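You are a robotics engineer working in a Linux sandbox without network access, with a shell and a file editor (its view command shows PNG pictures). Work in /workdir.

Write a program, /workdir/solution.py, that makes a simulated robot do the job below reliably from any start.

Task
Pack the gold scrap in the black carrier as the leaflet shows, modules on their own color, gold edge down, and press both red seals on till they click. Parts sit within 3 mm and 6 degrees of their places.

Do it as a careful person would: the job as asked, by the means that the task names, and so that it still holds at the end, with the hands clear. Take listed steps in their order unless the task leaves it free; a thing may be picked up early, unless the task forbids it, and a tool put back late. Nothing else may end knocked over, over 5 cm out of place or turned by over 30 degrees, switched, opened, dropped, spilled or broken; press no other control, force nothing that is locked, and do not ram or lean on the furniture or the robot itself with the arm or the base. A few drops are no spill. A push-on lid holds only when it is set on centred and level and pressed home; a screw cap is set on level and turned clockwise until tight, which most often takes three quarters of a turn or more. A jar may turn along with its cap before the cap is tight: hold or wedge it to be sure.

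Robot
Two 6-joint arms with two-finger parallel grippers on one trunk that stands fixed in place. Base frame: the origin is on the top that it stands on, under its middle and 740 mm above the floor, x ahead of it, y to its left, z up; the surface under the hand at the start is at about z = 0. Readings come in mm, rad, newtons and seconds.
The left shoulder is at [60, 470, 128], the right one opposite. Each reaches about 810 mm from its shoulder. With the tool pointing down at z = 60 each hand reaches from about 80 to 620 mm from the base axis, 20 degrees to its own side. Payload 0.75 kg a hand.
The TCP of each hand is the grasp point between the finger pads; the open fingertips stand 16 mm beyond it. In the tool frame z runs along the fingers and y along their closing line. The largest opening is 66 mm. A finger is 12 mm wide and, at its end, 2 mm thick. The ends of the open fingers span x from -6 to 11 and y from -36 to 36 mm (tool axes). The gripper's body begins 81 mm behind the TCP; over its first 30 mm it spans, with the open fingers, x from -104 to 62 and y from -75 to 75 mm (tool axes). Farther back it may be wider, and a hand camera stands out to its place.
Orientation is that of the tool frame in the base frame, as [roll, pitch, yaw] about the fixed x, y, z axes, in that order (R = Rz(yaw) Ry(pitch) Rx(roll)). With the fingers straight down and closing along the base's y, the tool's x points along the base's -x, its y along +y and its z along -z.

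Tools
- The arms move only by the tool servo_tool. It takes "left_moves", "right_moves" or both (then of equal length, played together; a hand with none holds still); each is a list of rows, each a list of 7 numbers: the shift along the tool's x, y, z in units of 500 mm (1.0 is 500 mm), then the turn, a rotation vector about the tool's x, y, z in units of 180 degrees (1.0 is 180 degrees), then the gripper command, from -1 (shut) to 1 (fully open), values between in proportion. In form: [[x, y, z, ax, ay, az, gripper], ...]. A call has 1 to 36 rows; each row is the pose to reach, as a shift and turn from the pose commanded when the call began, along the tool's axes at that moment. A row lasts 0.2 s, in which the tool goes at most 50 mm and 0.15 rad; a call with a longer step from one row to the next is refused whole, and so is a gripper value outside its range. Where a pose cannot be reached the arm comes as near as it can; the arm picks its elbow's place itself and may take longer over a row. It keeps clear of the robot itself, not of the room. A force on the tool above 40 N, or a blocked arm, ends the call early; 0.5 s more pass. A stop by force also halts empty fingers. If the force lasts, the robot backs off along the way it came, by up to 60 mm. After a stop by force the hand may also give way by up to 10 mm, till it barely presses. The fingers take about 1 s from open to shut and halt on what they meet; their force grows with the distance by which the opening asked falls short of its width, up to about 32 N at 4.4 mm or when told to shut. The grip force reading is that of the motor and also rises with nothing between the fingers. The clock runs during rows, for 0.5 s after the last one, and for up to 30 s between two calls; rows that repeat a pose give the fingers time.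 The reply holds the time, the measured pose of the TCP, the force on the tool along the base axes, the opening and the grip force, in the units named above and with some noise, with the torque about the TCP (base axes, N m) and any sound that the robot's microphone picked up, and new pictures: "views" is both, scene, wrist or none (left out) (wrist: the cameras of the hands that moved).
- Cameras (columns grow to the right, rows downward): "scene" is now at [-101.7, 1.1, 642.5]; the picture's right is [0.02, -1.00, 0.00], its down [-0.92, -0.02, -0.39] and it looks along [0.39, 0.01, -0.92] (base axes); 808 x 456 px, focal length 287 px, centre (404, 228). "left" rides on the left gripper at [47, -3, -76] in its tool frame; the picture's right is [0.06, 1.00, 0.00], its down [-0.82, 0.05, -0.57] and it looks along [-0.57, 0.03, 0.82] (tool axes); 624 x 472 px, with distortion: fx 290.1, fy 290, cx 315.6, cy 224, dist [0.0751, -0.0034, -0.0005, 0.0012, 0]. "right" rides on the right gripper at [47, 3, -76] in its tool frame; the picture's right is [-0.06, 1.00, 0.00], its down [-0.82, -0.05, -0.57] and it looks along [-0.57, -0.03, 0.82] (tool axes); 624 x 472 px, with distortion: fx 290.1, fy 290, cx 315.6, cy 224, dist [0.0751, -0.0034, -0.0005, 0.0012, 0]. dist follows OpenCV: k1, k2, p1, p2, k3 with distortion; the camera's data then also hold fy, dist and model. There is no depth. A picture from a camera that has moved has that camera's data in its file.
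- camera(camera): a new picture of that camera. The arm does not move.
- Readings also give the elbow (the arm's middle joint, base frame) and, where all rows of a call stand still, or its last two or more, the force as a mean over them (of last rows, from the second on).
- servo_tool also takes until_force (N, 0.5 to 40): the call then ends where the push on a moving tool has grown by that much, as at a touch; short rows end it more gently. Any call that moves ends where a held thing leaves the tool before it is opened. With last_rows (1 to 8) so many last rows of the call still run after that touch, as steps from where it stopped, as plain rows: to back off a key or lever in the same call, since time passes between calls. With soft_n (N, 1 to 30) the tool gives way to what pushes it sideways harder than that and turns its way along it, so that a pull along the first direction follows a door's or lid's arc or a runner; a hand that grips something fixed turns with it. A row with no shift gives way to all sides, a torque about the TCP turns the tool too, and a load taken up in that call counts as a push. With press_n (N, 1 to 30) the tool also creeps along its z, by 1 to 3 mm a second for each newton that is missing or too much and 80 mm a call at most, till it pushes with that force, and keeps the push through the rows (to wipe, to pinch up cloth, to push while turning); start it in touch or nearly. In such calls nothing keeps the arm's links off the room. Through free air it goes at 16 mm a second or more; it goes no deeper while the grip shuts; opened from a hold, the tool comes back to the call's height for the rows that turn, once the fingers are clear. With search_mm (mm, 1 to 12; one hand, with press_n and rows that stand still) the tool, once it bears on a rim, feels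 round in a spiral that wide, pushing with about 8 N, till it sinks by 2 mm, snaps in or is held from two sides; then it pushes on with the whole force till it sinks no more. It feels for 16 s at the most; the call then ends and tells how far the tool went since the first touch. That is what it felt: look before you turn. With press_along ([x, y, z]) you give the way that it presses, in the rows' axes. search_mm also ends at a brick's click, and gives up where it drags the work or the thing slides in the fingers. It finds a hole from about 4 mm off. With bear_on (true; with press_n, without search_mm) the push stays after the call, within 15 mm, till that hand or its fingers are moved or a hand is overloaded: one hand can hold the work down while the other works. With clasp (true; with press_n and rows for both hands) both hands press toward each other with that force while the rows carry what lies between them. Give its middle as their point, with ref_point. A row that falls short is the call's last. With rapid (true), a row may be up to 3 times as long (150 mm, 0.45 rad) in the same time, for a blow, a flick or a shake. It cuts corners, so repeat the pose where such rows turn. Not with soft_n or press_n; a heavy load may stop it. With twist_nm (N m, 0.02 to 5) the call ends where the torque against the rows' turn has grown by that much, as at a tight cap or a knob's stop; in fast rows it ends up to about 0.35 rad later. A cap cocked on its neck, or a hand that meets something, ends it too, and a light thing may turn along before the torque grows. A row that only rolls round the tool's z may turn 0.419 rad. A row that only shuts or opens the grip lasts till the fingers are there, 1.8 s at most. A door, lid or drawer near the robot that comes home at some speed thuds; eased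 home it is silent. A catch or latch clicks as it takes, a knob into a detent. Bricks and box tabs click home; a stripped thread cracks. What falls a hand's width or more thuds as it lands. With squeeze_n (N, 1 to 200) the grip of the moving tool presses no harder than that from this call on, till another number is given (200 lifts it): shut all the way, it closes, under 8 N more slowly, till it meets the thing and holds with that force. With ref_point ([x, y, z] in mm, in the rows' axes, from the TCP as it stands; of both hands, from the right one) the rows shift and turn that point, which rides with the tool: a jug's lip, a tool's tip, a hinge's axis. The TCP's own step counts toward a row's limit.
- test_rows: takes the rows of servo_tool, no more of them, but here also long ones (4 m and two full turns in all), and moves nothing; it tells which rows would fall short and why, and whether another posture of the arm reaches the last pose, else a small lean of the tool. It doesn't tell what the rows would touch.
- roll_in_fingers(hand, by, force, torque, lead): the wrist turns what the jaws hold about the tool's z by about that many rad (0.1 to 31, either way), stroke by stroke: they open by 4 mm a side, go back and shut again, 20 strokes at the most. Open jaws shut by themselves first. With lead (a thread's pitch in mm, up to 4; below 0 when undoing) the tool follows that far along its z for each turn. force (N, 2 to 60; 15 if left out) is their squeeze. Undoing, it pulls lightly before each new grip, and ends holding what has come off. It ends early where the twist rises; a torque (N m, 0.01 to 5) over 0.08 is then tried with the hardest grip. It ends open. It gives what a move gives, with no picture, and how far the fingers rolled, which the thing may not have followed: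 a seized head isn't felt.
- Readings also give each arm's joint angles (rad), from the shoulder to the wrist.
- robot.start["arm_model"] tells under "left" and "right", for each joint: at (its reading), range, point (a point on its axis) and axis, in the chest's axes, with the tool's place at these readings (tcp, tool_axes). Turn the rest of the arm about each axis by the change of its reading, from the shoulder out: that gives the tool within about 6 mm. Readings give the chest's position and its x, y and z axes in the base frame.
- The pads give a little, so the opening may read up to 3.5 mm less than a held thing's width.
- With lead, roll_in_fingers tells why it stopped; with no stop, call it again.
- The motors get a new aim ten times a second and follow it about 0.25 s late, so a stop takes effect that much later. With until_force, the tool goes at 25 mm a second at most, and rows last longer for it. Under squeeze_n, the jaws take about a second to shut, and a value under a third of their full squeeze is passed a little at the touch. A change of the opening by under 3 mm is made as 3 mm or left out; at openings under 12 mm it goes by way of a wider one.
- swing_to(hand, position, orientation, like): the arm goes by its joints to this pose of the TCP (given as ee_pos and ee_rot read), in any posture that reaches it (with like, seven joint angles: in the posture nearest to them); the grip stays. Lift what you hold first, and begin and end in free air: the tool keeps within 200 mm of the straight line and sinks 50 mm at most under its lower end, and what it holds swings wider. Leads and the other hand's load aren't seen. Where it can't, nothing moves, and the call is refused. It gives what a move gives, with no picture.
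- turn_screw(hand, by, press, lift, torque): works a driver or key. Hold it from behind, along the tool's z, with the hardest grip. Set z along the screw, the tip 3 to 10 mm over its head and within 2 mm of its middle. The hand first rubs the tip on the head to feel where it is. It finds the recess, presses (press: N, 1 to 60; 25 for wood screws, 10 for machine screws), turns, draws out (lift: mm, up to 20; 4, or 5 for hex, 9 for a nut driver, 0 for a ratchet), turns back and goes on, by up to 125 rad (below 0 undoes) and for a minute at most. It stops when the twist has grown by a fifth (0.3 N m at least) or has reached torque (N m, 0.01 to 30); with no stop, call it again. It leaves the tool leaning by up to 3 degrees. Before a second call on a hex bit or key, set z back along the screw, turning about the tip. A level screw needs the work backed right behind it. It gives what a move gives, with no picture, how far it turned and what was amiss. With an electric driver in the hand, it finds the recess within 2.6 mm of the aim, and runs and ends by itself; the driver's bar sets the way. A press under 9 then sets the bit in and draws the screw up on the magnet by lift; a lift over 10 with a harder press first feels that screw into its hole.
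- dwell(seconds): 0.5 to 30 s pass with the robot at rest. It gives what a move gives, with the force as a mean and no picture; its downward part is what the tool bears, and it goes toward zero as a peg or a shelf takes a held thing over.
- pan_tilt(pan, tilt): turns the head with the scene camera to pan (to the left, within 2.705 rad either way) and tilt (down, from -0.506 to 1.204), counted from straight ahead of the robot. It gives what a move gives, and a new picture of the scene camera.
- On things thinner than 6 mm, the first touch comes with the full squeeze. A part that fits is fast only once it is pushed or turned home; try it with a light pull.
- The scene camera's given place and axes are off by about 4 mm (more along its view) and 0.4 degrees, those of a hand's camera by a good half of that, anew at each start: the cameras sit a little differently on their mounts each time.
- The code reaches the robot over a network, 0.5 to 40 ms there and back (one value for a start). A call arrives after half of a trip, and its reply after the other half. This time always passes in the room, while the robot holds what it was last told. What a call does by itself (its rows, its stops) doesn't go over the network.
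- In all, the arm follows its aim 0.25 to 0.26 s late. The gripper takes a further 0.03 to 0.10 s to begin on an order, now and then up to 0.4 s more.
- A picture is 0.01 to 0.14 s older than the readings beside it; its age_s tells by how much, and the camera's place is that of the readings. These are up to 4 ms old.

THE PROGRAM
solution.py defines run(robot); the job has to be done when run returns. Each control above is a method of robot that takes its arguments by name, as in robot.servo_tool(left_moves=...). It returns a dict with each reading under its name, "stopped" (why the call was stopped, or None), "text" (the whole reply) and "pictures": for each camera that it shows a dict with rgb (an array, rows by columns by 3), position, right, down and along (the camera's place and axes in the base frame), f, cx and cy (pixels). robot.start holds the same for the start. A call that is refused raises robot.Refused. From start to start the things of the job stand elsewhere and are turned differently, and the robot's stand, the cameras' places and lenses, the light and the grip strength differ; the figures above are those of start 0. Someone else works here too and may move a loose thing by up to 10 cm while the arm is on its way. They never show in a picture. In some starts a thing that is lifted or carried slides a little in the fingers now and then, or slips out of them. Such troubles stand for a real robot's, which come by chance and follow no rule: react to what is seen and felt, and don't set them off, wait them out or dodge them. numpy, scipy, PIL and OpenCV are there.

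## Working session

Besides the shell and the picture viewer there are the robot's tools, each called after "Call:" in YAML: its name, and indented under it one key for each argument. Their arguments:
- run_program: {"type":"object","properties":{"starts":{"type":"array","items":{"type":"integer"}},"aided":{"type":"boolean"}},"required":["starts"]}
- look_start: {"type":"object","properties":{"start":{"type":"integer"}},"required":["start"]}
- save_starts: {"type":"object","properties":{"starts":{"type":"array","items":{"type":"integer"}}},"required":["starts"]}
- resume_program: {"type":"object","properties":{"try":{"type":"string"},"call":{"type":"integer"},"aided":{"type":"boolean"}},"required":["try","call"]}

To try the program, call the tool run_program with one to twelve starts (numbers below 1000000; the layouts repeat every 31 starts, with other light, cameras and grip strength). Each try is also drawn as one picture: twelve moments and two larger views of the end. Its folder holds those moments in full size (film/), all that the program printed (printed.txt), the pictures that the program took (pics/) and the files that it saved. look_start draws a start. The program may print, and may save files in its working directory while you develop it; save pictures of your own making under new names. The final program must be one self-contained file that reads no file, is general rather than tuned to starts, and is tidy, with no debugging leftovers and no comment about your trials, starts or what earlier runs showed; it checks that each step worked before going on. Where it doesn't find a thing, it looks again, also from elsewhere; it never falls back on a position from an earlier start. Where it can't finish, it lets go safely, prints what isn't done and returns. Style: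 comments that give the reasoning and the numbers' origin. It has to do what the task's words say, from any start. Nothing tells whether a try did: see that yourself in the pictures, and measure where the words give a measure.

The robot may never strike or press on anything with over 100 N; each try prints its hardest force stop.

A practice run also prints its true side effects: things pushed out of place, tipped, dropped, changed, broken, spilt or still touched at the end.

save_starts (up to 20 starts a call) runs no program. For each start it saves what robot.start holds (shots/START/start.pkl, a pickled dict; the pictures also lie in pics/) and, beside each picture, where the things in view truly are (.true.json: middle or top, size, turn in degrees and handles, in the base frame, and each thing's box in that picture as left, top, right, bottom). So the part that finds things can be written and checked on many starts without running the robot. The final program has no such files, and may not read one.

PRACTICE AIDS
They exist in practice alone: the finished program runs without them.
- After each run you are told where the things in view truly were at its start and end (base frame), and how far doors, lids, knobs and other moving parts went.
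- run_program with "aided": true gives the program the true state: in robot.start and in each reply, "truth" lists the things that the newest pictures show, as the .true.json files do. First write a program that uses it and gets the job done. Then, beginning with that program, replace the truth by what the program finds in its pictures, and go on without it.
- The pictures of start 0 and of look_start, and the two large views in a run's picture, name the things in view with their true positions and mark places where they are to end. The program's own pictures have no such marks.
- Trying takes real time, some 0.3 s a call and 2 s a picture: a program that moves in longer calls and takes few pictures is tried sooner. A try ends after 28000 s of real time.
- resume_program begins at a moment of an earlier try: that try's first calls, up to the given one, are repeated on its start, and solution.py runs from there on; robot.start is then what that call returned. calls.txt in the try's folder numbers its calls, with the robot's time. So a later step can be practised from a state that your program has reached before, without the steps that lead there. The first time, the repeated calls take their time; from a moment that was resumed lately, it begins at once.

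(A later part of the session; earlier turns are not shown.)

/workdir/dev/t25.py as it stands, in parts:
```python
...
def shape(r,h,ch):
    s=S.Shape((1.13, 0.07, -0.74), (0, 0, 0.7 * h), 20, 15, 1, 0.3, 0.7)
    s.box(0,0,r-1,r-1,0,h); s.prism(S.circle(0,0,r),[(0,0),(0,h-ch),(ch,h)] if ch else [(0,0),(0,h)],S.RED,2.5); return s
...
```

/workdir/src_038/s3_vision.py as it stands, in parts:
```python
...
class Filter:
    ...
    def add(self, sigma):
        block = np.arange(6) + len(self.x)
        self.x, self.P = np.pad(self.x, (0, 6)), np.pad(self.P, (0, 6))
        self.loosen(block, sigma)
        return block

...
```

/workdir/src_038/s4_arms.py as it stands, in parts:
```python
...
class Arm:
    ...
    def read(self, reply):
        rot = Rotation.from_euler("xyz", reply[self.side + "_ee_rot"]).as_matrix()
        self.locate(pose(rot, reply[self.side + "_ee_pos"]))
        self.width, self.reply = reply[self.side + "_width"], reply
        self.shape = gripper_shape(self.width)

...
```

View /workdir/runs/039_start317/film.png

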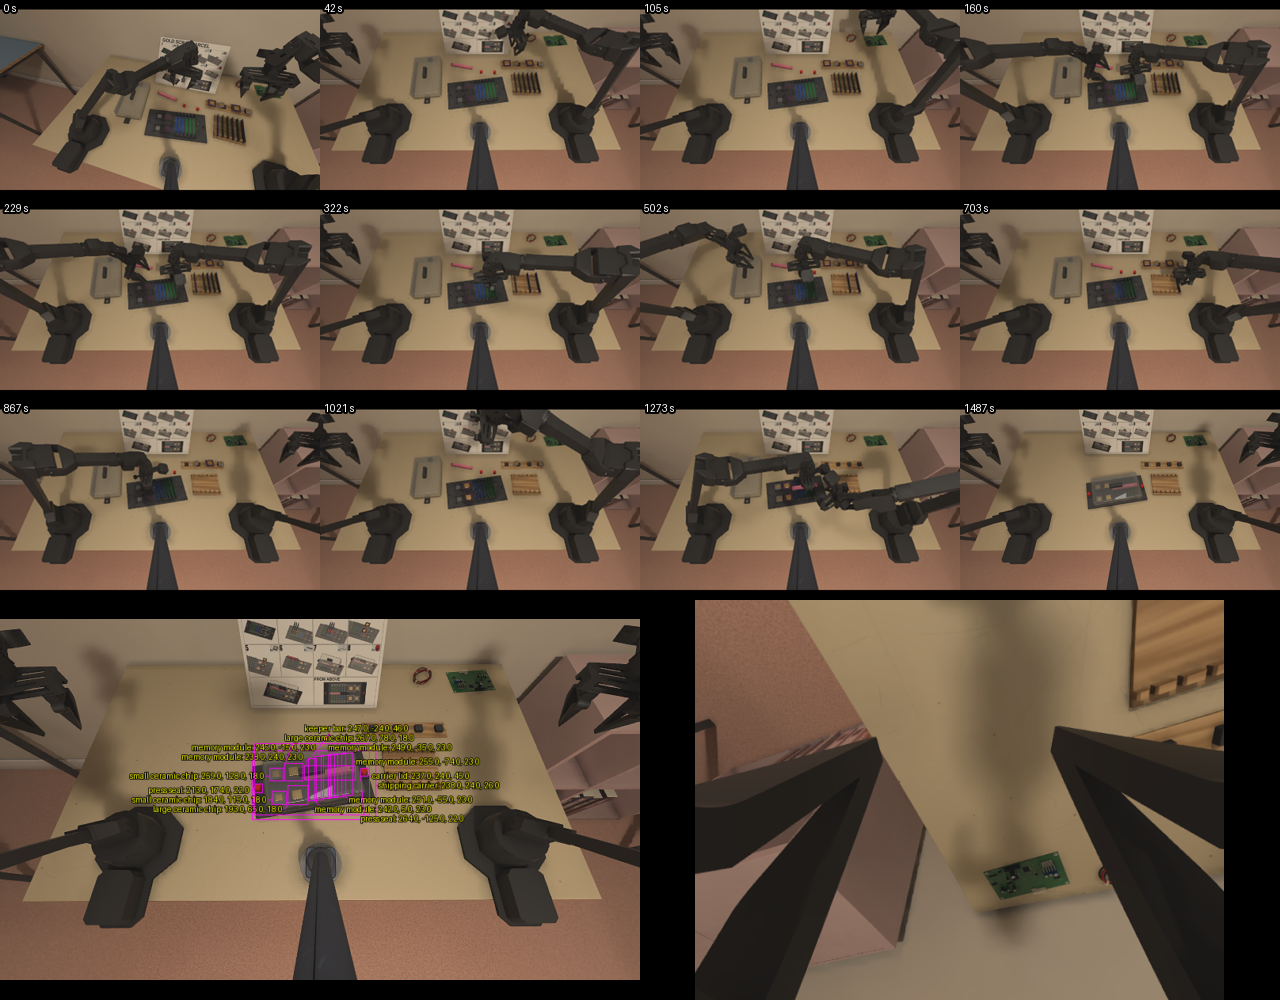

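```bash
cd /workdir && cat > dev/measure.py <<'E'
import sys, numpy as np
# rows: start | carrier, 6 modules, 2 large, 2 small, bar, lid, 2 seals  (x y z yaw)
def check(text):
    for line in text.strip().split('\n'):
        s, rest = line.split('|'); v = np.array([[float(a) for a in p.split()] for p in rest.split(';')])
        c = v[0]; a = np.radians(c[3]); R = np.array([[np.cos(a), np.sin(a)], [-np.sin(a), np.cos(a)]])
        groups = [([(-100,0),(-80,0),(-60,0)],23,90,180)]*3 + [([(-40,0),(-20,0),(0,0)],23,90,180)]*3 + [([(48,38),(48,-38)],18,0,90)]*2 \
            + [([(99,38),(99,-38)],18,0,90)]*2 + [([(-50,0)],46,0,180), ([(0,0)],45,0,180)] + [([(152,0),(-152,0)],22,0,0)]*2
        d=[];ang=[];dz=[];used=set()
        for p,(g,z,yaw,per),i in zip(v[1:],groups,range(99)):
            q = R @ (p[:2]-c[:2]); k = min(g, key=lambda k: np.hypot(*(q-k))); used.add((k,z))
            d.append(np.hypot(*(q-k))); dz.append(abs(p[2]-z))
            ang.append(abs((p[3]-c[3]-yaw+per/2)%per-per/2) if per else 0)
        print(s, 'parts', len(d), 'distinct seats', len(used), 'max off %.1f mm (part %d), max turn %.0f deg, max dz %.0f' % (max(d), np.argmax(d), max(ang), max(dz)))
check(sys.stdin.read())
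E
python3 dev/measure.py <<'E'
310|309 -81 26 -90;309 19 23 90;309 -21 23 -90;309 -1 23 90;309 -81 23 90;309 -41 23 90;309 -61 23 90;271 -130 18 -180;347 -129 18 90;271 -180 18 -90;347 -180 18 90;310 -31 46 -90;309 -80 45 -90;309 71 22 168;310 -233 22 -165
311|164 165 26 171;263 149 23 -9;224 155 23 -9;243 152 23 -9;165 165 23 -9;203 160 23 -9;184 161 23 -9;124 211 18 -10;110 136 18 -9;73 219 18 -10;60 144 18 -9;214 157 46 171;165 165 45 171;14 190 22 -57;314 141 22 -115
312|293 -64 26 -88;289 35 23 92;291 -4 23 92;290 15 23 92;292 -65 23 92;291 -25 23 92;292 -45 23 92;257 -113 18 2;333 -111 18 -88;258 -164 18 2;334 -162 18 92;291 -15 46 -88;292 -64 45 -88;288 88 22 -124;297 -216 22 -171
313|283 -36 26 -97;296 63 23 83;290 23 23 83;292 43 23 83;283 -36 23 -97;287 3 23 83;285 -17 23 83;240 -79 18 -7;315 -89 18 173;232 -130 18 82;309 -139 18 83;289 13 46 -97;282 -35 45 83;264 -187 22 104;302 115 22 -29
314|201 30 26 -88;198 130 23 -88;198 90 23 92;199 110 23 -89;200 30 23 92;199 70 23 -88;200 50 23 92;164 -19 18 1;241 -17 18 2;166 -69 18 -89;242 -67 18 1;200 81 46 92;200 30 45 92;196 182 22 -22;205 -122 22 75
315|187 106 26 -86;181 206 23 -86;183 166 23 94;182 186 23 -86;188 106 23 93;185 146 23 93;186 126 23 -86;152 56 18 3;229 60 18 4;156 5 18 94;231 9 18 -177;184 155 46 -86;187 107 45 -87;178 258 22 -174;197 -45 22 3
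316|182 187 26 -15;86 214 23 -15;124 202 23 -16;104 208 23 165;182 187 23 165;143 198 23 -15;163 192 23 -16;218 139 18 164;239 211 18 164;267 124 18 164;287 198 18 164;133 201 46 -16;182 188 45 165;35 228 22 74;329 147 22 111
317|238 24 26 100;255 -74 23 100;249 -35 23 -80;251 -55 23 -80;238 24 23 -80;245 -15 23 100;242 5 23 100;267 78 18 10;193 65 18 -171;259 128 18 -80;184 115 18 10;247 -24 46 -81;237 24 45 100;213 174 22 97;264 -125 22 5
318|197 30 26 -101;217 128 23 78;208 88 23 79;213 108 23 -102;196 29 23 -101;204 69 23 -101;200 50 23 -101;150 -10 18 -11;225 -26 18 -11;140 -60 18 79;215 -75 18 -11;206 80 46 79;196 29 45 79;227 179 22 -146;167 -119 22 -25
319|300 -54 26 -93;304 45 23 87;302 5 23 -93;302 25 23 87;299 -55 23 87;301 -15 23 -93;300 -35 23 87;259 -101 18 -2;335 -104 18 177;258 -151 18 -93;333 -154 18 88;302 -5 46 87;299 -53 45 -93;306 98 22 -121;293 -206 22 68
320|289 16 26 -92;293 116 23 88;290 76 23 88;292 97 23 88;288 16 23 -92;290 56 23 -92;289 37 23 88;249 -30 18 -2;325 -33 18 178;247 -80 18 -92;324 -84 18 88;290 66 46 -92;288 16 45 88;294 168 22 -133;284 -135 22 17
321|278 -68 26 -96;287 30 23 84;284 -9 23 -96;285 11 23 84;277 -69 23 84;281 -29 23 -96;280 -49 23 84;235 -113 18 -6;311 -120 18 84;230 -163 18 -6;305 -171 18 84;283 -19 46 84;277 -69 45 84;293 83 22 -70;262 -220 22 123
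E
for s in 310 311 312 313 314 315 316 317 318 319 320 321; do echo "$s: $(grep -ci -E 'click|snap' runs/039_start$s/calls.txt)"; done; head -5 runs/039_start310/calls.txt | cut -c1-250
```

```text
310 parts 14 distinct seats 14 max off 1.0 mm (part 10), max turn 90 deg, max dz 0
311 parts 14 distinct seats 14 max off 1.8 mm (part 6), max turn 90 deg, max dz 0
312 parts 14 distinct seats 14 max off 1.4 mm (part 3), max turn 90 deg, max dz 0
313 parts 14 distinct seats 14 max off 1.4 mm (part 11), max turn 90 deg, max dz 0
314 parts 14 distinct seats 14 max off 1.4 mm (part 8), max turn 90 deg, max dz 0
315 parts 14 distinct seats 14 max off 1.6 mm (part 12), max turn 90 deg, max dz 0
316 parts 14 distinct seats 14 max off 1.7 mm (part 12), max turn 90 deg, max dz 0
317 parts 14 distinct seats 14 max off 1.4 mm (part 12), max turn 90 deg, max dz 0
318 parts 14 distinct seats 14 max off 1.6 mm (part 7), max turn 90 deg, max dz 0
319 parts 14 distinct seats 14 max off 2.4 mm (part 2), max turn 90 deg, max dz 0
320 parts 14 distinct seats 14 max off 1.7 mm (part 8), max turn 90 deg, max dz 0
321 parts 14 distinct seats 14 max off 2.1 mm (part 0), max turn 90 deg, max dz 0
310: 0
311: 0
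312: 0
313: 0
314: 0
315: 0
316: 0
317: 0
318: 0
319: 0
320: 0
321: 0
1 1.3 s swing_to
2 2.5 s swing_to
3 3.6 s pan_tilt
4 12.0 s servo_tool
5 12.9 s servo_tool
```

```bash
cd /workdir && python3 - <<'E'
import glob, cv2, numpy as np
tiles=[]
for s in range(310,322):
    f=sorted(glob.glob(f'runs/039_start{s}/film/11_*'))[0]
    im=cv2.imread(f); h,w=im.shape[:2]
    c=im[int(h*.2):int(h*.66), int(w*.28):int(w*.72)]
    c=cv2.resize(c,(533,314),interpolation=cv2.INTER_CUBIC)
    c=(255*(c/255.)**0.7).astype('uint8')
    cv2.putText(c,str(s),(5,20),0,0.7,(255,255,255),2); tiles.append(c)
cv2.imwrite('v/ends039.png',np.vstack([np.hstack(tiles[i:i+3]) for i in range(0,12,3)])); print(h,w)
E
```

```text
400 640
```

```bash
cd /workdir && sed -i 's/,23,90,180)/,23,0,180)/g' dev/measure.py && python3 dev/measure.py <<'E'
310|309 -81 26 -90;309 19 23 90;309 -21 23 -90;309 -1 23 90;309 -81 23 90;309 -41 23 90;309 -61 23 90;271 -130 18 -180;347 -129 18 90;271 -180 18 -90;347 -180 18 90;310 -31 46 -90;309 -80 45 -90;309 71 22 168;310 -233 22 -165
311|164 165 26 171;263 149 23 -9;224 155 23 -9;243 152 23 -9;165 165 23 -9;203 160 23 -9;184 161 23 -9;124 211 18 -10;110 136 18 -9;73 219 18 -10;60 144 18 -9;214 157 46 171;165 165 45 171;14 190 22 -57;314 141 22 -115
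312|293 -64 26 -88;289 35 23 92;291 -4 23 92;290 15 23 92;292 -65 23 92;291 -25 23 92;292 -45 23 92;257 -113 18 2;333 -111 18 -88;258 -164 18 2;334 -162 18 92;291 -15 46 -88;292 -64 45 -88;288 88 22 -124;297 -216 22 -171
313|283 -36 26 -97;296 63 23 83;290 23 23 83;292 43 23 83;283 -36 23 -97;287 3 23 83;285 -17 23 83;240 -79 18 -7;315 -89 18 173;232 -130 18 82;309 -139 18 83;289 13 46 -97;282 -35 45 83;264 -187 22 104;302 115 22 -29
314|201 30 26 -88;198 130 23 -88;198 90 23 92;199 110 23 -89;200 30 23 92;199 70 23 -88;200 50 23 92;164 -19 18 1;241 -17 18 2;166 -69 18 -89;242 -67 18 1;200 81 46 92;200 30 45 92;196 182 22 -22;205 -122 22 75
315|187 106 26 -86;181 206 23 -86;183 166 23 94;182 186 23 -86;188 106 23 93;185 146 23 93;186 126 23 -86;152 56 18 3;229 60 18 4;156 5 18 94;231 9 18 -177;184 155 46 -86;187 107 45 -87;178 258 22 -174;197 -45 22 3
316|182 187 26 -15;86 214 23 -15;124 202 23 -16;104 208 23 165;182 187 23 165;143 198 23 -15;163 192 23 -16;218 139 18 164;239 211 18 164;267 124 18 164;287 198 18 164;133 201 46 -16;182 188 45 165;35 228 22 74;329 147 22 111
317|238 24 26 100;255 -74 23 100;249 -35 23 -80;251 -55 23 -80;238 24 23 -80;245 -15 23 100;242 5 23 100;267 78 18 10;193 65 18 -171;259 128 18 -80;184 115 18 10;247 -24 46 -81;237 24 45 100;213 174 22 97;264 -125 22 5
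318|197 30 26 -101;217 128 23 78;208 88 23 79;213 108 23 -102;196 29 23 -101;204 69 23 -101;200 50 23 -101;150 -10 18 -11;225 -26 18 -11;140 -60 18 79;215 -75 18 -11;206 80 46 79;196 29 45 79;227 179 22 -146;167 -119 22 -25
319|300 -54 26 -93;304 45 23 87;302 5 23 -93;302 25 23 87;299 -55 23 87;301 -15 23 -93;300 -35 23 87;259 -101 18 -2;335 -104 18 177;258 -151 18 -93;333 -154 18 88;302 -5 46 87;299 -53 45 -93;306 98 22 -121;293 -206 22 68
320|289 16 26 -92;293 116 23 88;290 76 23 88;292 97 23 88;288 16 23 -92;290 56 23 -92;289 37 23 88;249 -30 18 -2;325 -33 18 178;247 -80 18 -92;324 -84 18 88;290 66 46 -92;288 16 45 88;294 168 22 -133;284 -135 22 17
321|278 -68 26 -96;287 30 23 84;284 -9 23 -96;285 11 23 84;277 -69 23 84;281 -29 23 -96;280 -49 23 84;235 -113 18 -6;311 -120 18 84;230 -163 18 -6;305 -171 18 84;283 -19 46 84;277 -69 45 84;293 83 22 -70;262 -220 22 123
E
```

```text
310 parts 14 distinct seats 14 max off 1.0 mm (part 10), max turn 0 deg, max dz 0
311 parts 14 distinct seats 14 max off 1.8 mm (part 6), max turn 1 deg, max dz 0
312 parts 14 distinct seats 14 max off 1.4 mm (part 3), max turn 0 deg, max dz 0
313 parts 14 distinct seats 14 max off 1.4 mm (part 11), max turn 1 deg, max dz 0
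314 parts 14 distinct seats 14 max off 1.4 mm (part 8), max turn 1 deg, max dz 0
315 parts 14 distinct seats 14 max off 1.6 mm (part 12), max turn 1 deg, max dz 0
316 parts 14 distinct seats 14 max off 1.7 mm (part 12), max turn 1 deg, max dz 0
317 parts 14 distinct seats 14 max off 1.4 mm (part 12), max turn 1 deg, max dz 0
318 parts 14 distinct seats 14 max off 1.6 mm (part 7), max turn 1 deg, max dz 0
319 parts 14 distinct seats 14 max off 2.4 mm (part 2), max turn 1 deg, max dz 0
320 parts 14 distinct seats 14 max off 1.7 mm (part 8), max turn 0 deg, max dz 0
321 parts 14 distinct seats 14 max off 2.1 mm (part 0), max turn 0 deg, max dz 0
```

View /workdir/v/ends039.png

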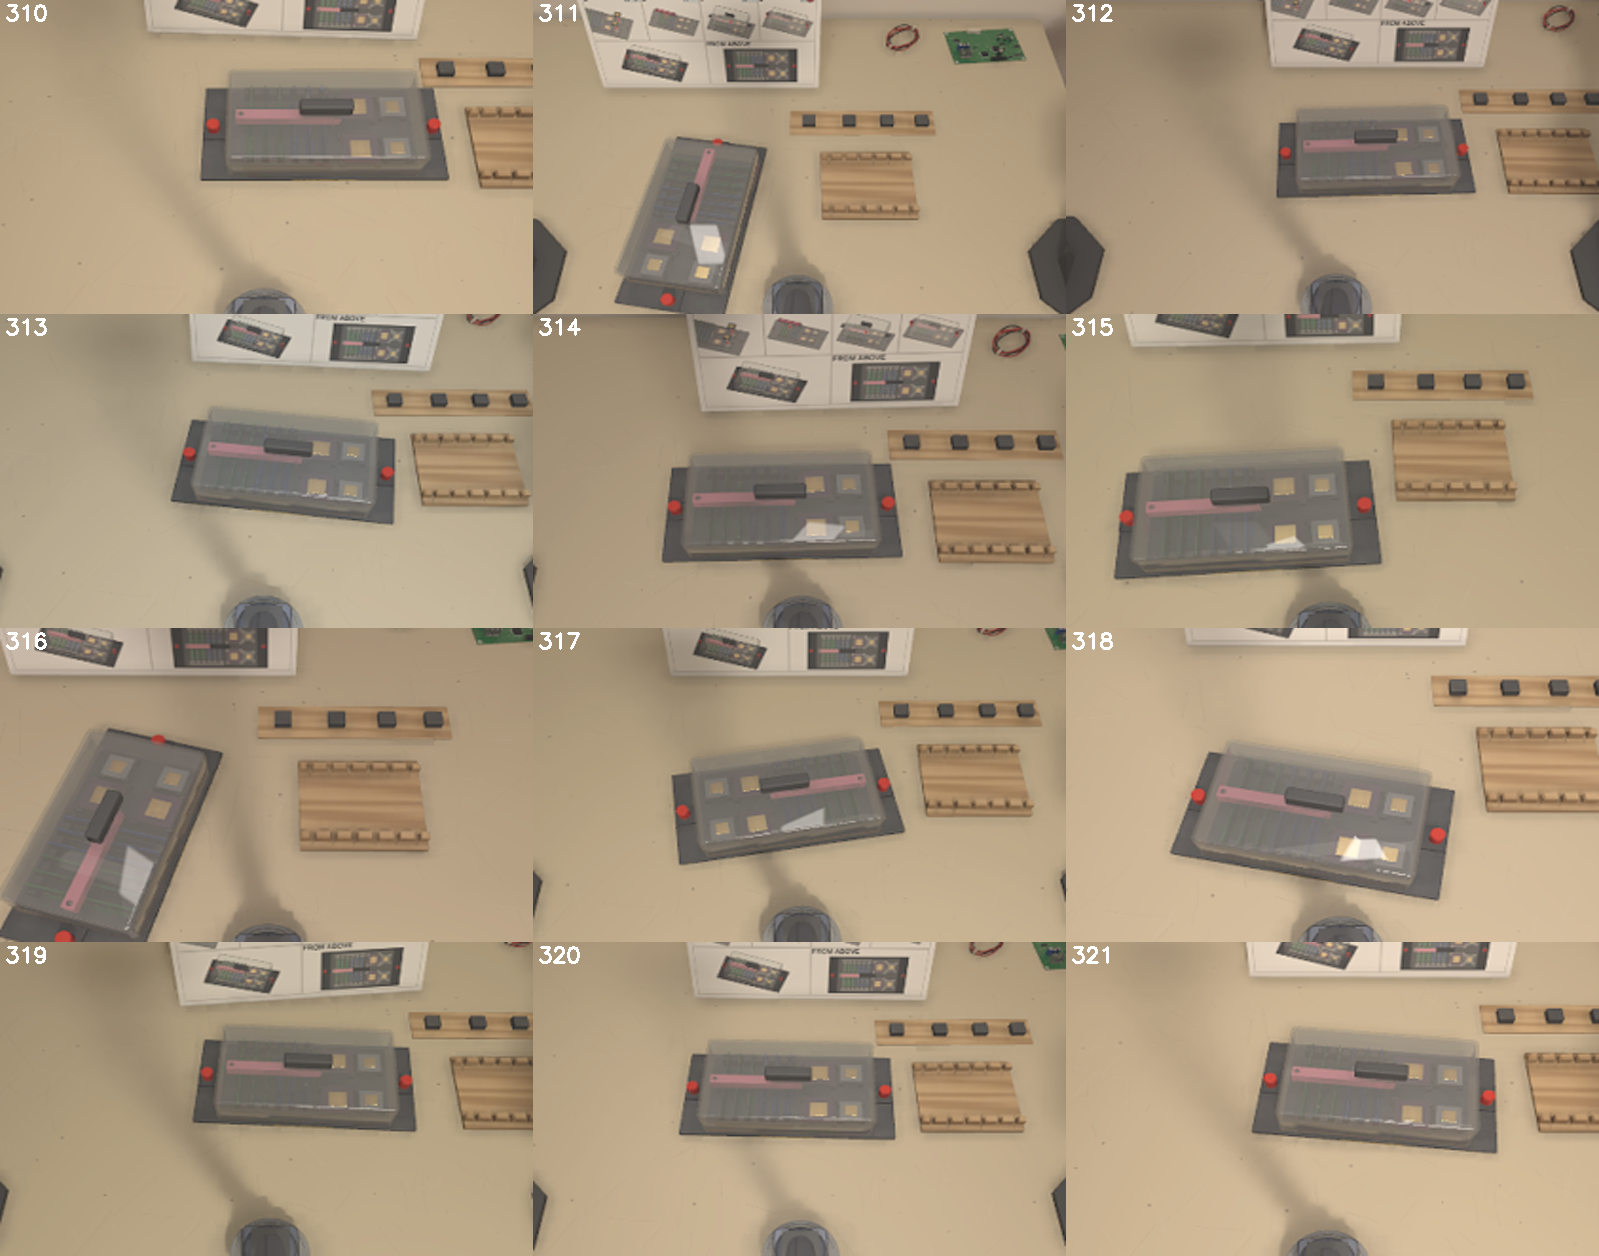

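Call:
run_program:
  starts: [322,323,324,325,326,327,328,329,330]
  aided: false

```text
start 322: the program ran to its end; ended at 1392 s after 767 calls; force stops 0; side effects: none; picture: runs/040_start322/film.png
truly, at the start (base frame, mm): shipping carrier middle [236.0, -30.0, 26.0], turned 76.0 degrees; memory module middle [285.0, -281.0, 23.0], turned -90.0 degrees; memory module middle [285.0, -359.0, 23.0], turned -90.0 degrees; memory module middle [285.0, -307.0, 23.0], turned -90.0 degrees; memory module middle [285.0, -385.0, 23.0], turned -90.0 degrees; memory module middle [285.0, -255.0, 23.0], turned -90.0 degrees; memory module middle [285.0, -333.0, 23.0], turned -90.0 degrees; large ceramic chip middle [426.0, -223.0, 20.0], turned -92.0 degrees; large ceramic chip middle [427.0, -356.0, 20.0], turned -87.0 degrees; small ceramic chip middle [430.0, -295.0, 20.0], turned -90.0 degrees; small ceramic chip middle [432.0, -418.0, 20.0], turned -91.0 degrees; keeper bar middle [454.0, 143.0, 8.0], turned 109.0 degrees; carrier lid middle [311.0, 350.0, 37.0], turned -96.0 degrees; press seal middle [476.0, -15.0, 9.0], turned 79.0 degrees; press seal middle [591.0, -315.0, 9.0], turned 127.0 degrees; packing leaflet middle [612.0, -35.0, 133.0], turned -91.0 degrees
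truly, at the end (base frame, mm): shipping carrier middle [236.0, -29.0, 26.0], turned 76.0 degrees; memory module middle [213.0, -126.0, 23.0], turned 76.0 degrees; memory module middle [222.0, -87.0, 23.0], turned 76.0 degrees; memory module middle [217.0, -106.0, 23.0], turned -104.0 degrees; memory module middle [236.0, -29.0, 23.0], turned 76.0 degrees; memory module middle [227.0, -68.0, 23.0], turned 76.0 degrees; memory module middle [231.0, -49.0, 23.0], turned 76.0 degrees; large ceramic chip middle [285.0, 8.0, 18.0], turned -14.0 degrees; large ceramic chip middle [211.0, 26.0, 18.0], turned -14.0 degrees; small ceramic chip middle [298.0, 58.0, 18.0], turned 76.0 degrees; small ceramic chip middle [224.0, 76.0, 18.0], turned 76.0 degrees; keeper bar middle [225.0, -77.0, 46.0], turned 75.0 degrees; carrier lid middle [237.0, -30.0, 45.0], turned 76.0 degrees; press seal middle [200.0, -177.0, 22.0], turned 93.0 degrees; press seal middle [273.0, 119.0, 22.0], turned -29.0 degrees
the right hand does not settle where it should
the right arm was stopped: stopped in row 5 (right hand): the held thing left the tool; the commanded pose is now the measured one
the blue module has slipped out
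the right arm was stopped: stopped in row 6 (right hand): the held thing left the tool; the commanded pose is now the measured one
the blue module has slipped out
Packed and sealed.

start 323: the program ran to its end; ended at 1167 s after 644 calls; force stops 0; side effects: none; picture: runs/040_start323/film.png
truly, at the start (base frame, mm): shipping carrier middle [211.0, -60.0, 26.0], turned -89.0 degrees; memory module middle [285.0, -331.0, 23.0], turned -90.0 degrees; memory module middle [285.0, -409.0, 23.0], turned -90.0 degrees; memory module middle [285.0, -357.0, 23.0], turned -90.0 degrees; memory module middle [285.0, -435.0, 23.0], turned -90.0 degrees; memory module middle [285.0, -305.0, 23.0], turned -90.0 degrees; memory module middle [285.0, -383.0, 23.0], turned -90.0 degrees; large ceramic chip middle [430.0, -270.0, 20.0], turned -90.0 degrees; large ceramic chip middle [431.0, -413.0, 20.0], turned -95.0 degrees; small ceramic chip middle [426.0, -347.0, 20.0], turned -94.0 degrees; small ceramic chip middle [430.0, -482.0, 20.0], turned -89.0 degrees; keeper bar middle [394.0, -127.0, 8.0], turned 52.0 degrees; carrier lid middle [312.0, 280.0, 37.0], turned 1.0 degrees; press seal middle [331.0, 3.0, 9.0], turned -110.0 degrees; press seal middle [579.0, -326.0, 9.0], turned -114.0 degrees
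truly, at the end (base frame, mm): shipping carrier middle [211.0, -60.0, 26.0], turned -89.0 degrees; memory module middle [208.0, 39.0, 23.0], turned -89.0 degrees; memory module middle [209.0, -1.0, 23.0], turned -89.0 degrees; memory module middle [209.0, 19.0, 23.0], turned 91.0 degrees; memory module middle [211.0, -60.0, 23.0], turned 91.0 degrees; memory module middle [210.0, -20.0, 23.0], turned 91.0 degrees; memory module middle [210.0, -41.0, 23.0], turned 91.0 degrees; large ceramic chip middle [174.0, -109.0, 18.0], turned 1.0 degrees; large ceramic chip middle [249.0, -107.0, 18.0], turned 1.0 degrees; small ceramic chip middle [175.0, -160.0, 18.0], turned 1.0 degrees; small ceramic chip middle [250.0, -159.0, 18.0], turned -89.0 degrees; keeper bar middle [210.0, -9.0, 46.0], turned 91.0 degrees; carrier lid middle [210.0, -61.0, 45.0], turned -89.0 degrees; press seal middle [207.0, 92.0, 22.0], turned -41.0 degrees; press seal middle [214.0, -212.0, 22.0], turned -99.0 degrees
the green module does not go down into its place
Packed and sealed.

start 324: the program ran to its end; ended at 1239 s after 613 calls; force stops 0; side effects: none; picture: runs/040_start324/film.png
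truly, at the start (base frame, mm): shipping carrier middle [274.0, 46.0, 26.0], turned -88.0 degrees; memory module middle [285.0, -181.0, 23.0], turned -90.0 degrees; memory module middle [285.0, -259.0, 23.0], turned -90.0 degrees; memory module middle [285.0, -207.0, 23.0], turned -90.0 degrees; memory module middle [285.0, -285.0, 23.0], turned -90.0 degrees; memory module middle [285.0, -155.0, 23.0], turned -90.0 degrees; memory module middle [285.0, -233.0, 23.0], turned -90.0 degrees; large ceramic chip middle [423.0, -119.0, 20.0], turned -90.0 degrees; large ceramic chip middle [430.0, -265.0, 20.0], turned -90.0 degrees; small ceramic chip middle [431.0, -205.0, 20.0], turned -95.0 degrees; small ceramic chip middle [430.0, -330.0, 20.0], turned -90.0 degrees; keeper bar middle [422.0, 136.0, 8.0], turned -108.0 degrees; carrier lid middle [296.0, 419.0, 37.0], turned -98.0 degrees; press seal middle [481.0, -59.0, 9.0], turned 84.0 degrees; press seal middle [462.0, -8.0, 9.0], turned 154.0 degrees; packing leaflet middle [627.0, 57.0, 133.0], turned -90.0 degrees
truly, at the end (base frame, mm): shipping carrier middle [277.0, 46.0, 26.0], turned -89.0 degrees; memory module middle [274.0, 146.0, 23.0], turned -88.0 degrees; memory module middle [275.0, 106.0, 23.0], turned 91.0 degrees; memory module middle [275.0, 126.0, 23.0], turned 92.0 degrees; memory module middle [277.0, 46.0, 23.0], turned -89.0 degrees; memory module middle [276.0, 86.0, 23.0], turned -89.0 degrees; memory module middle [276.0, 66.0, 23.0], turned -89.0 degrees; large ceramic chip middle [240.0, -3.0, 18.0], turned 1.0 degrees; large ceramic chip middle [315.0, -1.0, 18.0], turned -178.0 degrees; small ceramic chip middle [241.0, -53.0, 18.0], turned 92.0 degrees; small ceramic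 chip middle [318.0, -52.0, 18.0], turned 92.0 degrees; keeper bar middle [276.0, 95.0, 46.0], turned -88.0 degrees; carrier lid middle [277.0, 47.0, 45.0], turned 92.0 degrees; press seal middle [281.0, -106.0, 22.0], turned 155.0 degrees; press seal middle [273.0, 198.0, 22.0], turned 132.0 degrees
Packed and sealed.

start 325: the program ran to its end; ended at 1171 s after 609 calls; force stops 0; side effects: none; picture: runs/040_start325/film.png
truly, at the start (base frame, mm): shipping carrier middle [265.0, -73.0, 26.0], turned 81.0 degrees; memory module middle [285.0, -331.0, 23.0], turned -90.0 degrees; memory module middle [285.0, -409.0, 23.0], turned -90.0 degrees; memory module middle [285.0, -357.0, 23.0], turned -90.0 degrees; memory module middle [285.0, -435.0, 23.0], turned -90.0 degrees; memory module middle [285.0, -305.0, 23.0], turned -90.0 degrees; memory module middle [285.0, -383.0, 23.0], turned -90.0 degrees; large ceramic chip middle [430.0, -270.0, 20.0], turned -90.0 degrees; large ceramic chip middle [430.0, -415.0, 20.0], turned -90.0 degrees; small ceramic chip middle [430.0, -345.0, 20.0], turned -90.0 degrees; small ceramic chip middle [430.0, -480.0, 20.0], turned -90.0 degrees; keeper bar middle [411.0, -36.0, 8.0], turned 79.0 degrees; carrier lid middle [196.0, 276.0, 37.0], turned -175.0 degrees; press seal middle [474.0, -131.0, 9.0], turned 68.0 degrees; press seal middle [477.0, -35.0, 9.0], turned -117.0 degrees
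truly, at the end (base frame, mm): shipping carrier middle [270.0, -72.0, 26.0], turned 82.0 degrees; memory module middle [256.0, -171.0, 23.0], turned 82.0 degrees; memory module middle [263.0, -131.0, 23.0], turned 82.0 degrees; memory module middle [259.0, -152.0, 23.0], turned -98.0 degrees; memory module middle [270.0, -73.0, 23.0], turned -98.0 degrees; memory module middle [265.0, -112.0, 23.0], turned 82.0 degrees; memory module middle [268.0, -92.0, 23.0], turned -98.0 degrees; large ceramic chip middle [314.0, -31.0, 18.0], turned -8.0 degrees; large ceramic chip middle [239.0, -20.0, 18.0], turned -8.0 degrees; small ceramic chip middle [322.0, 20.0, 18.0], turned -8.0 degrees; small ceramic chip middle [247.0, 30.0, 18.0], turned -8.0 degrees; keeper bar middle [264.0, -121.0, 46.0], turned -98.0 degrees; carrier lid middle [271.0, -72.0, 45.0], turned 82.0 degrees; press seal middle [250.0, -223.0, 22.0], turned 151.0 degrees; press seal middle [291.0, 78.0, 22.0], turned -169.0 degrees
the lid is not where it was
Packed and sealed.

start 326: the program ran to its end; ended at 1086 s after 562 calls; force stops 0; side effects: none; picture: runs/040_start326/film.png
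truly, at the start (base frame, mm): shipping carrier middle [246.0, -75.0, 26.0], turned -111.0 degrees; memory module middle [285.0, -331.0, 23.0], turned -90.0 degrees; memory module middle [285.0, -409.0, 23.0], turned -90.0 degrees; memory module middle [285.0, -357.0, 23.0], turned -90.0 degrees; memory module middle [292.0, -436.0, 23.0], turned -90.0 degrees; memory module middle [285.0, -305.0, 23.0], turned -90.0 degrees; memory module middle [285.0, -383.0, 23.0], turned -90.0 degrees; large ceramic chip middle [432.0, -266.0, 20.0], turned -86.0 degrees; large ceramic chip middle [430.0, -415.0, 20.0], turned -90.0 degrees; small ceramic chip middle [421.0, -347.0, 20.0], turned -91.0 degrees; small ceramic chip middle [430.0, -480.0, 20.0], turned -90.0 degrees; keeper bar middle [440.0, 11.0, 8.0], turned -87.0 degrees; carrier lid middle [285.0, 278.0, 37.0], turned 154.0 degrees; press seal middle [458.0, -153.0, 9.0], turned 129.0 degrees; press seal middle [504.0, -353.0, 9.0], turned -148.0 degrees; packing leaflet middle [616.0, -79.0, 133.0], turned -91.0 degrees
truly, at the end (base frame, mm): shipping carrier middle [245.0, -76.0, 26.0], turned -112.0 degrees; memory module middle [281.0, 17.0, 23.0], turned -111.0 degrees; memory module middle [267.0, -20.0, 23.0], turned -112.0 degrees; memory module middle [274.0, -1.0, 23.0], turned 68.0 degrees; memory module middle [245.0, -77.0, 23.0], turned 69.0 degrees; memory module middle [260.0, -38.0, 23.0], turned -112.0 degrees; memory module middle [252.0, -57.0, 23.0], turned 68.0 degrees; large ceramic chip middle [192.0, -107.0, 18.0], turned -21.0 degrees; large ceramic chip middle [263.0, -135.0, 18.0], turned -21.0 degrees; small ceramic chip middle [174.0, -155.0, 18.0], turned -21.0 degrees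; small ceramic chip middle [245.0, -182.0, 18.0], turned -111.0 degrees; keeper bar middle [264.0, -30.0, 46.0], turned -111.0 degrees; carrier lid middle [245.0, -76.0, 45.0], turned -112.0 degrees; press seal middle [301.0, 65.0, 22.0], turned 38.0 degrees; press seal middle [189.0, -218.0, 22.0], turned -79.0 degrees
Packed and sealed.

start 327: the program ran to its end; ended at 1457 s after 678 calls; force stops 0; side effects: none; picture: runs/040_start327/film.png
truly, at the start (base frame, mm): shipping carrier middle [313.0, -57.0, 26.0], turned -93.0 degrees; memory module middle [285.0, -331.0, 23.0], turned -90.0 degrees; memory module middle [285.0, -409.0, 23.0], turned -90.0 degrees; memory module middle [285.0, -357.0, 23.0], turned -90.0 degrees; memory module middle [285.0, -435.0, 23.0], turned -90.0 degrees; memory module middle [285.0, -305.0, 23.0], turned -90.0 degrees; memory module middle [285.0, -383.0, 23.0], turned -90.0 degrees; large ceramic chip middle [423.0, -280.0, 20.0], turned -90.0 degrees; large ceramic chip middle [433.0, -406.0, 20.0], turned -84.0 degrees; small ceramic chip middle [430.0, -345.0, 20.0], turned -90.0 degrees; small ceramic chip middle [438.0, -483.0, 20.0], turned -94.0 degrees; keeper bar middle [450.0, -14.0, 8.0], turned -76.0 degrees; carrier lid middle [293.0, 283.0, 37.0], turned -18.0 degrees; press seal middle [492.0, -271.0, 9.0], turned -141.0 degrees; press seal middle [472.0, -141.0, 9.0], turned 78.0 degrees; packing leaflet middle [619.0, -53.0, 133.0], turned -90.0 degrees
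truly, at the end (base frame, mm): shipping carrier middle [313.0, -58.0, 26.0], turned -93.0 degrees; memory module middle [318.0, 42.0, 23.0], turned 87.0 degrees; memory module middle [316.0, 2.0, 23.0], turned -93.0 degrees; memory module middle [316.0, 22.0, 23.0], turned -93.0 degrees; memory module middle [313.0, -58.0, 23.0], turned 88.0 degrees; memory module middle [315.0, -19.0, 23.0], turned -93.0 degrees; memory module middle [314.0, -39.0, 23.0], turned -93.0 degrees; large ceramic chip middle [272.0, -104.0, 18.0], turned -3.0 degrees; large ceramic chip middle [349.0, -108.0, 18.0], turned 177.0 degrees; small ceramic chip middle [270.0, -156.0, 18.0], turned -93.0 degrees; small ceramic chip middle [347.0, -160.0, 18.0], turned 87.0 degrees; keeper bar middle [316.0, -8.0, 46.0], turned -93.0 degrees; carrier lid middle [313.0, -57.0, 45.0], turned 87.0 degrees; press seal middle [305.0, -210.0, 22.0], turned -55.0 degrees; press seal middle [320.0, 94.0, 22.0], turned -16.0 degrees
the green module does not go down into its place
the green module does not go down into its place
the green module does not go down into its place
Packed and sealed.

start 328: the program ran to its end; ended at 1038 s after 554 calls; force stops 0; side effects: none; picture: runs/040_start328/film.png
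truly, at the start (base frame, mm): shipping carrier middle [278.0, -67.0, 26.0], turned -91.0 degrees; memory module middle [285.0, -331.0, 23.0], turned -90.0 degrees; memory module middle [285.0, -409.0, 23.0], turned -90.0 degrees; memory module middle [285.0, -357.0, 23.0], turned -90.0 degrees; memory module middle [285.0, -435.0, 23.0], turned -90.0 degrees; memory module middle [285.0, -305.0, 23.0], turned -90.0 degrees; memory module middle [285.0, -383.0, 23.0], turned -90.0 degrees; large ceramic chip middle [430.0, -270.0, 20.0], turned -90.0 degrees; large ceramic chip middle [430.0, -415.0, 20.0], turned -90.0 degrees; small ceramic chip middle [415.0, -347.0, 19.0], turned -90.0 degrees; small ceramic chip middle [431.0, -475.0, 20.0], turned -91.0 degrees; keeper bar middle [449.0, 1.0, 8.0], turned -76.0 degrees; carrier lid middle [285.0, 243.0, 37.0], turned -4.0 degrees; press seal middle [397.0, -144.0, 9.0], turned -24.0 degrees; press seal middle [515.0, -393.0, 9.0], turned 152.0 degrees; packing leaflet middle [622.0, -105.0, 133.0], turned -90.0 degrees
truly, at the end (base frame, mm): shipping carrier middle [278.0, -67.0, 26.0], turned -91.0 degrees; memory module middle [279.0, 33.0, 23.0], turned 89.0 degrees; memory module middle [278.0, -7.0, 23.0], turned -91.0 degrees; memory module middle [278.0, 13.0, 23.0], turned 89.0 degrees; memory module middle [278.0, -67.0, 23.0], turned 90.0 degrees; memory module middle [279.0, -27.0, 23.0], turned -91.0 degrees; memory module middle [278.0, -47.0, 23.0], turned 89.0 degrees; large ceramic chip middle [240.0, -114.0, 18.0], turned 179.0 degrees; large ceramic chip middle [315.0, -115.0, 18.0], turned 179.0 degrees; small ceramic chip middle [239.0, -166.0, 18.0], turned -1.0 degrees; small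 ceramic chip middle [316.0, -166.0, 18.0], turned -91.0 degrees; keeper bar middle [279.0, -17.0, 46.0], turned -91.0 degrees; carrier lid middle [277.0, -67.0, 45.0], turned -91.0 degrees; press seal middle [280.0, 85.0, 22.0], turned -114.0 degrees; press seal middle [276.0, -219.0, 22.0], turned -114.0 degrees
Packed and sealed.

start 329: the program ran to its end; ended at 1352 s after 658 calls; force stops 0; side effects: none; picture: runs/040_start329/film.png
truly, at the start (base frame, mm): shipping carrier middle [246.0, 79.0, 26.0], turned -88.0 degrees; memory module middle [235.0, -181.0, 23.0], turned -90.0 degrees; memory module middle [235.0, -259.0, 23.0], turned -90.0 degrees; memory module middle [235.0, -207.0, 23.0], turned -90.0 degrees; memory module middle [234.0, -285.0, 23.0], turned -90.0 degrees; memory module middle [235.0, -155.0, 23.0], turned -90.0 degrees; memory module middle [235.0, -233.0, 23.0], turned -90.0 degrees; large ceramic chip middle [385.0, -113.0, 20.0], turned -95.0 degrees; large ceramic chip middle [377.0, -269.0, 20.0], turned -90.0 degrees; small ceramic chip middle [370.0, -197.0, 20.0], turned -87.0 degrees; small ceramic chip middle [374.0, -328.0, 20.0], turned -86.0 degrees; keeper bar middle [405.0, 180.0, 8.0], turned -90.0 degrees; carrier lid middle [290.0, 449.0, 37.0], turned 73.0 degrees; press seal middle [373.0, 45.0, 9.0], turned 164.0 degrees; press seal middle [370.0, -22.0, 9.0], turned -9.0 degrees; packing leaflet middle [535.0, 1.0, 133.0], turned -92.0 degrees
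truly, at the end (base frame, mm): shipping carrier middle [245.0, 79.0, 26.0], turned -88.0 degrees; memory module middle [242.0, 179.0, 23.0], turned 92.0 degrees; memory module middle [243.0, 139.0, 23.0], turned -88.0 degrees; memory module middle [242.0, 159.0, 23.0], turned -88.0 degrees; memory module middle [245.0, 79.0, 23.0], turned 92.0 degrees; memory module middle [243.0, 119.0, 23.0], turned 92.0 degrees; memory module middle [244.0, 99.0, 23.0], turned 92.0 degrees; large ceramic chip middle [209.0, 29.0, 18.0], turned 2.0 degrees; large ceramic chip middle [286.0, 32.0, 18.0], turned 2.0 degrees; small ceramic chip middle [211.0, -22.0, 18.0], turned 92.0 degrees; small ceramic chip middle [287.0, -18.0, 18.0], turned -88.0 degrees; keeper bar middle [243.0, 128.0, 46.0], turned -88.0 degrees; carrier lid middle [245.0, 79.0, 45.0], turned -88.0 degrees; press seal middle [240.0, 231.0, 22.0], turned -148.0 degrees; press seal middle [251.0, -73.0, 22.0], turned 34.0 degrees; dead circuit board middle [600.0, -490.0, 8.0], turned -85.0 degrees
the blue module does not go down into its place
the seal is not where it was
Packed and sealed.

start 330: the program ran to its end; ended at 1255 s after 628 calls; force stops 0; side effects: none; picture: runs/040_start330/film.png
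truly, at the start (base frame, mm): shipping carrier middle [299.0, 91.0, 26.0], turned -88.0 degrees; memory module middle [285.0, -181.0, 23.0], turned -90.0 degrees; memory module middle [285.0, -259.0, 23.0], turned -90.0 degrees; memory module middle [285.0, -207.0, 23.0], turned -90.0 degrees; memory module middle [285.0, -285.0, 23.0], turned -90.0 degrees; memory module middle [285.0, -155.0, 23.0], turned -90.0 degrees; memory module middle [285.0, -233.0, 23.0], turned -90.0 degrees; large ceramic chip middle [430.0, -120.0, 20.0], turned -90.0 degrees; large ceramic chip middle [425.0, -256.0, 20.0], turned -91.0 degrees; small ceramic chip middle [426.0, -180.0, 19.0], turned -86.0 degrees; small ceramic chip middle [424.0, -333.0, 20.0], turned -83.0 degrees; keeper bar middle [453.0, 194.0, 8.0], turned -75.0 degrees; carrier lid middle [345.0, 484.0, 37.0], turned -14.0 degrees; press seal middle [472.0, -46.0, 9.0], turned -34.0 degrees; press seal middle [174.0, -105.0, 9.0], turned -14.0 degrees; packing leaflet middle [616.0, 65.0, 133.0], turned -91.0 degrees
truly, at the end (base frame, mm): shipping carrier middle [305.0, 91.0, 26.0], turned -90.0 degrees; memory module middle [305.0, 191.0, 23.0], turned -90.0 degrees; memory module middle [304.0, 151.0, 23.0], turned 90.0 degrees; memory module middle [304.0, 171.0, 23.0], turned -90.0 degrees; memory module middle [304.0, 91.0, 23.0], turned 90.0 degrees; memory module middle [304.0, 131.0, 23.0], turned 90.0 degrees; memory module middle [305.0, 112.0, 23.0], turned 90.0 degrees; large ceramic chip middle [266.0, 43.0, 18.0], turned 0.0 degrees; large ceramic chip middle [342.0, 43.0, 18.0], turned 0.0 degrees; small ceramic chip middle [267.0, -8.0, 18.0], turned -90.0 degrees; small ceramic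 chip middle [344.0, -8.0, 18.0], turned -90.0 degrees; keeper bar middle [305.0, 141.0, 46.0], turned 90.0 degrees; carrier lid middle [304.0, 91.0, 45.0], turned -90.0 degrees; press seal middle [304.0, 243.0, 22.0], turned -51.0 degrees; press seal middle [305.0, -61.0, 22.0], turned 76.0 degrees
the seal is not where it was
Packed and sealed.
```

```bash
cd /workdir && python3 dev/measure.py <<'E'
322|236 -29 26 76;213 -126 23 76;222 -87 23 76;217 -106 23 -104;236 -29 23 76;227 -68 23 76;231 -49 23 76;285 8 18 -14;211 26 18 -14;298 58 18 76;224 76 18 76;225 -77 46 75;237 -30 45 76;200 -177 22 93;273 119 22 -29
323|211 -60 26 -89;208 39 23 -89;209 -1 23 -89;209 19 23 91;211 -60 23 91;210 -20 23 91;210 -41 23 91;174 -109 18 1;249 -107 18 1;175 -160 18 1;250 -159 18 -89;210 -9 46 91;210 -61 45 -89;207 92 22 -41;214 -212 22 -99
324|277 46 26 -89;274 146 23 -88;275 106 23 91;275 126 23 92;277 46 23 -89;276 86 23 -89;276 66 23 -89;240 -3 18 1;315 -1 18 -178;241 -53 18 92;318 -52 18 92;276 95 46 -88;277 47 45 92;281 -106 22 155;273 198 22 132
325|270 -72 26 82;256 -171 23 82;263 -131 23 82;259 -152 23 -98;270 -73 23 -98;265 -112 23 82;268 -92 23 -98;314 -31 18 -8;239 -20 18 -8;322 20 18 -8;247 30 18 -8;264 -121 46 -98;271 -72 45 82;250 -223 22 151;291 78 22 -169
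326|245 -76 26 -112;281 17 23 -111;267 -20 23 -112;274 -1 23 68;245 -77 23 69;260 -38 23 -112;252 -57 23 68;192 -107 18 -21;263 -135 18 -21;174 -155 18 -21;245 -182 18 -111;264 -30 46 -111;245 -76 45 -112;301 65 22 38;189 -218 22 -79
327|313 -58 26 -93;318 42 23 87;316 2 23 -93;316 22 23 -93;313 -58 23 88;315 -19 23 -93;314 -39 23 -93;272 -104 18 -3;349 -108 18 177;270 -156 18 -93;347 -160 18 87;316 -8 46 -93;313 -57 45 87;305 -210 22 -55;320 94 22 -16
328|278 -67 26 -91;279 33 23 89;278 -7 23 -91;278 13 23 89;278 -67 23 90;279 -27 23 -91;278 -47 23 89;240 -114 18 179;315 -115 18 179;239 -166 18 -1;316 -166 18 -91;279 -17 46 -91;277 -67 45 -91;280 85 22 -114;276 -219 22 -114
329|245 79 26 -88;242 179 23 92;243 139 23 -88;242 159 23 -88;245 79 23 92;243 119 23 92;244 99 23 92;209 29 18 2;286 32 18 2;211 -22 18 92;287 -18 18 -88;243 128 46 -88;245 79 45 -88;240 231 22 -148;251 -73 22 34
330|305 91 26 -90;305 191 23 -90;304 151 23 90;304 171 23 -90;304 91 23 90;304 131 23 90;305 112 23 90;266 43 18 0;342 43 18 0;267 -8 18 -90;344 -8 18 -90;305 141 46 90;304 91 45 -90;304 243 22 -51;305 -61 22 76
E
```

```text
322 parts 14 distinct seats 14 max off 1.4 mm (part 11), max turn 1 deg, max dz 0
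323 parts 14 distinct seats 14 max off 1.6 mm (part 0), max turn 0 deg, max dz 0
324 parts 14 distinct seats 14 max off 1.3 mm (part 12), max turn 1 deg, max dz 0
325 parts 14 distinct seats 14 max off 1.6 mm (part 9), max turn 0 deg, max dz 0
326 parts 14 distinct seats 14 max off 2.0 mm (part 8), max turn 1 deg, max dz 0
327 parts 14 distinct seats 14 max off 1.7 mm (part 9), max turn 1 deg, max dz 0
328 parts 14 distinct seats 14 max off 1.9 mm (part 9), max turn 1 deg, max dz 0
329 parts 14 distinct seats 14 max off 1.4 mm (part 7), max turn 0 deg, max dz 0
330 parts 14 distinct seats 14 max off 1.0 mm (part 3), max turn 0 deg, max dz 0
```

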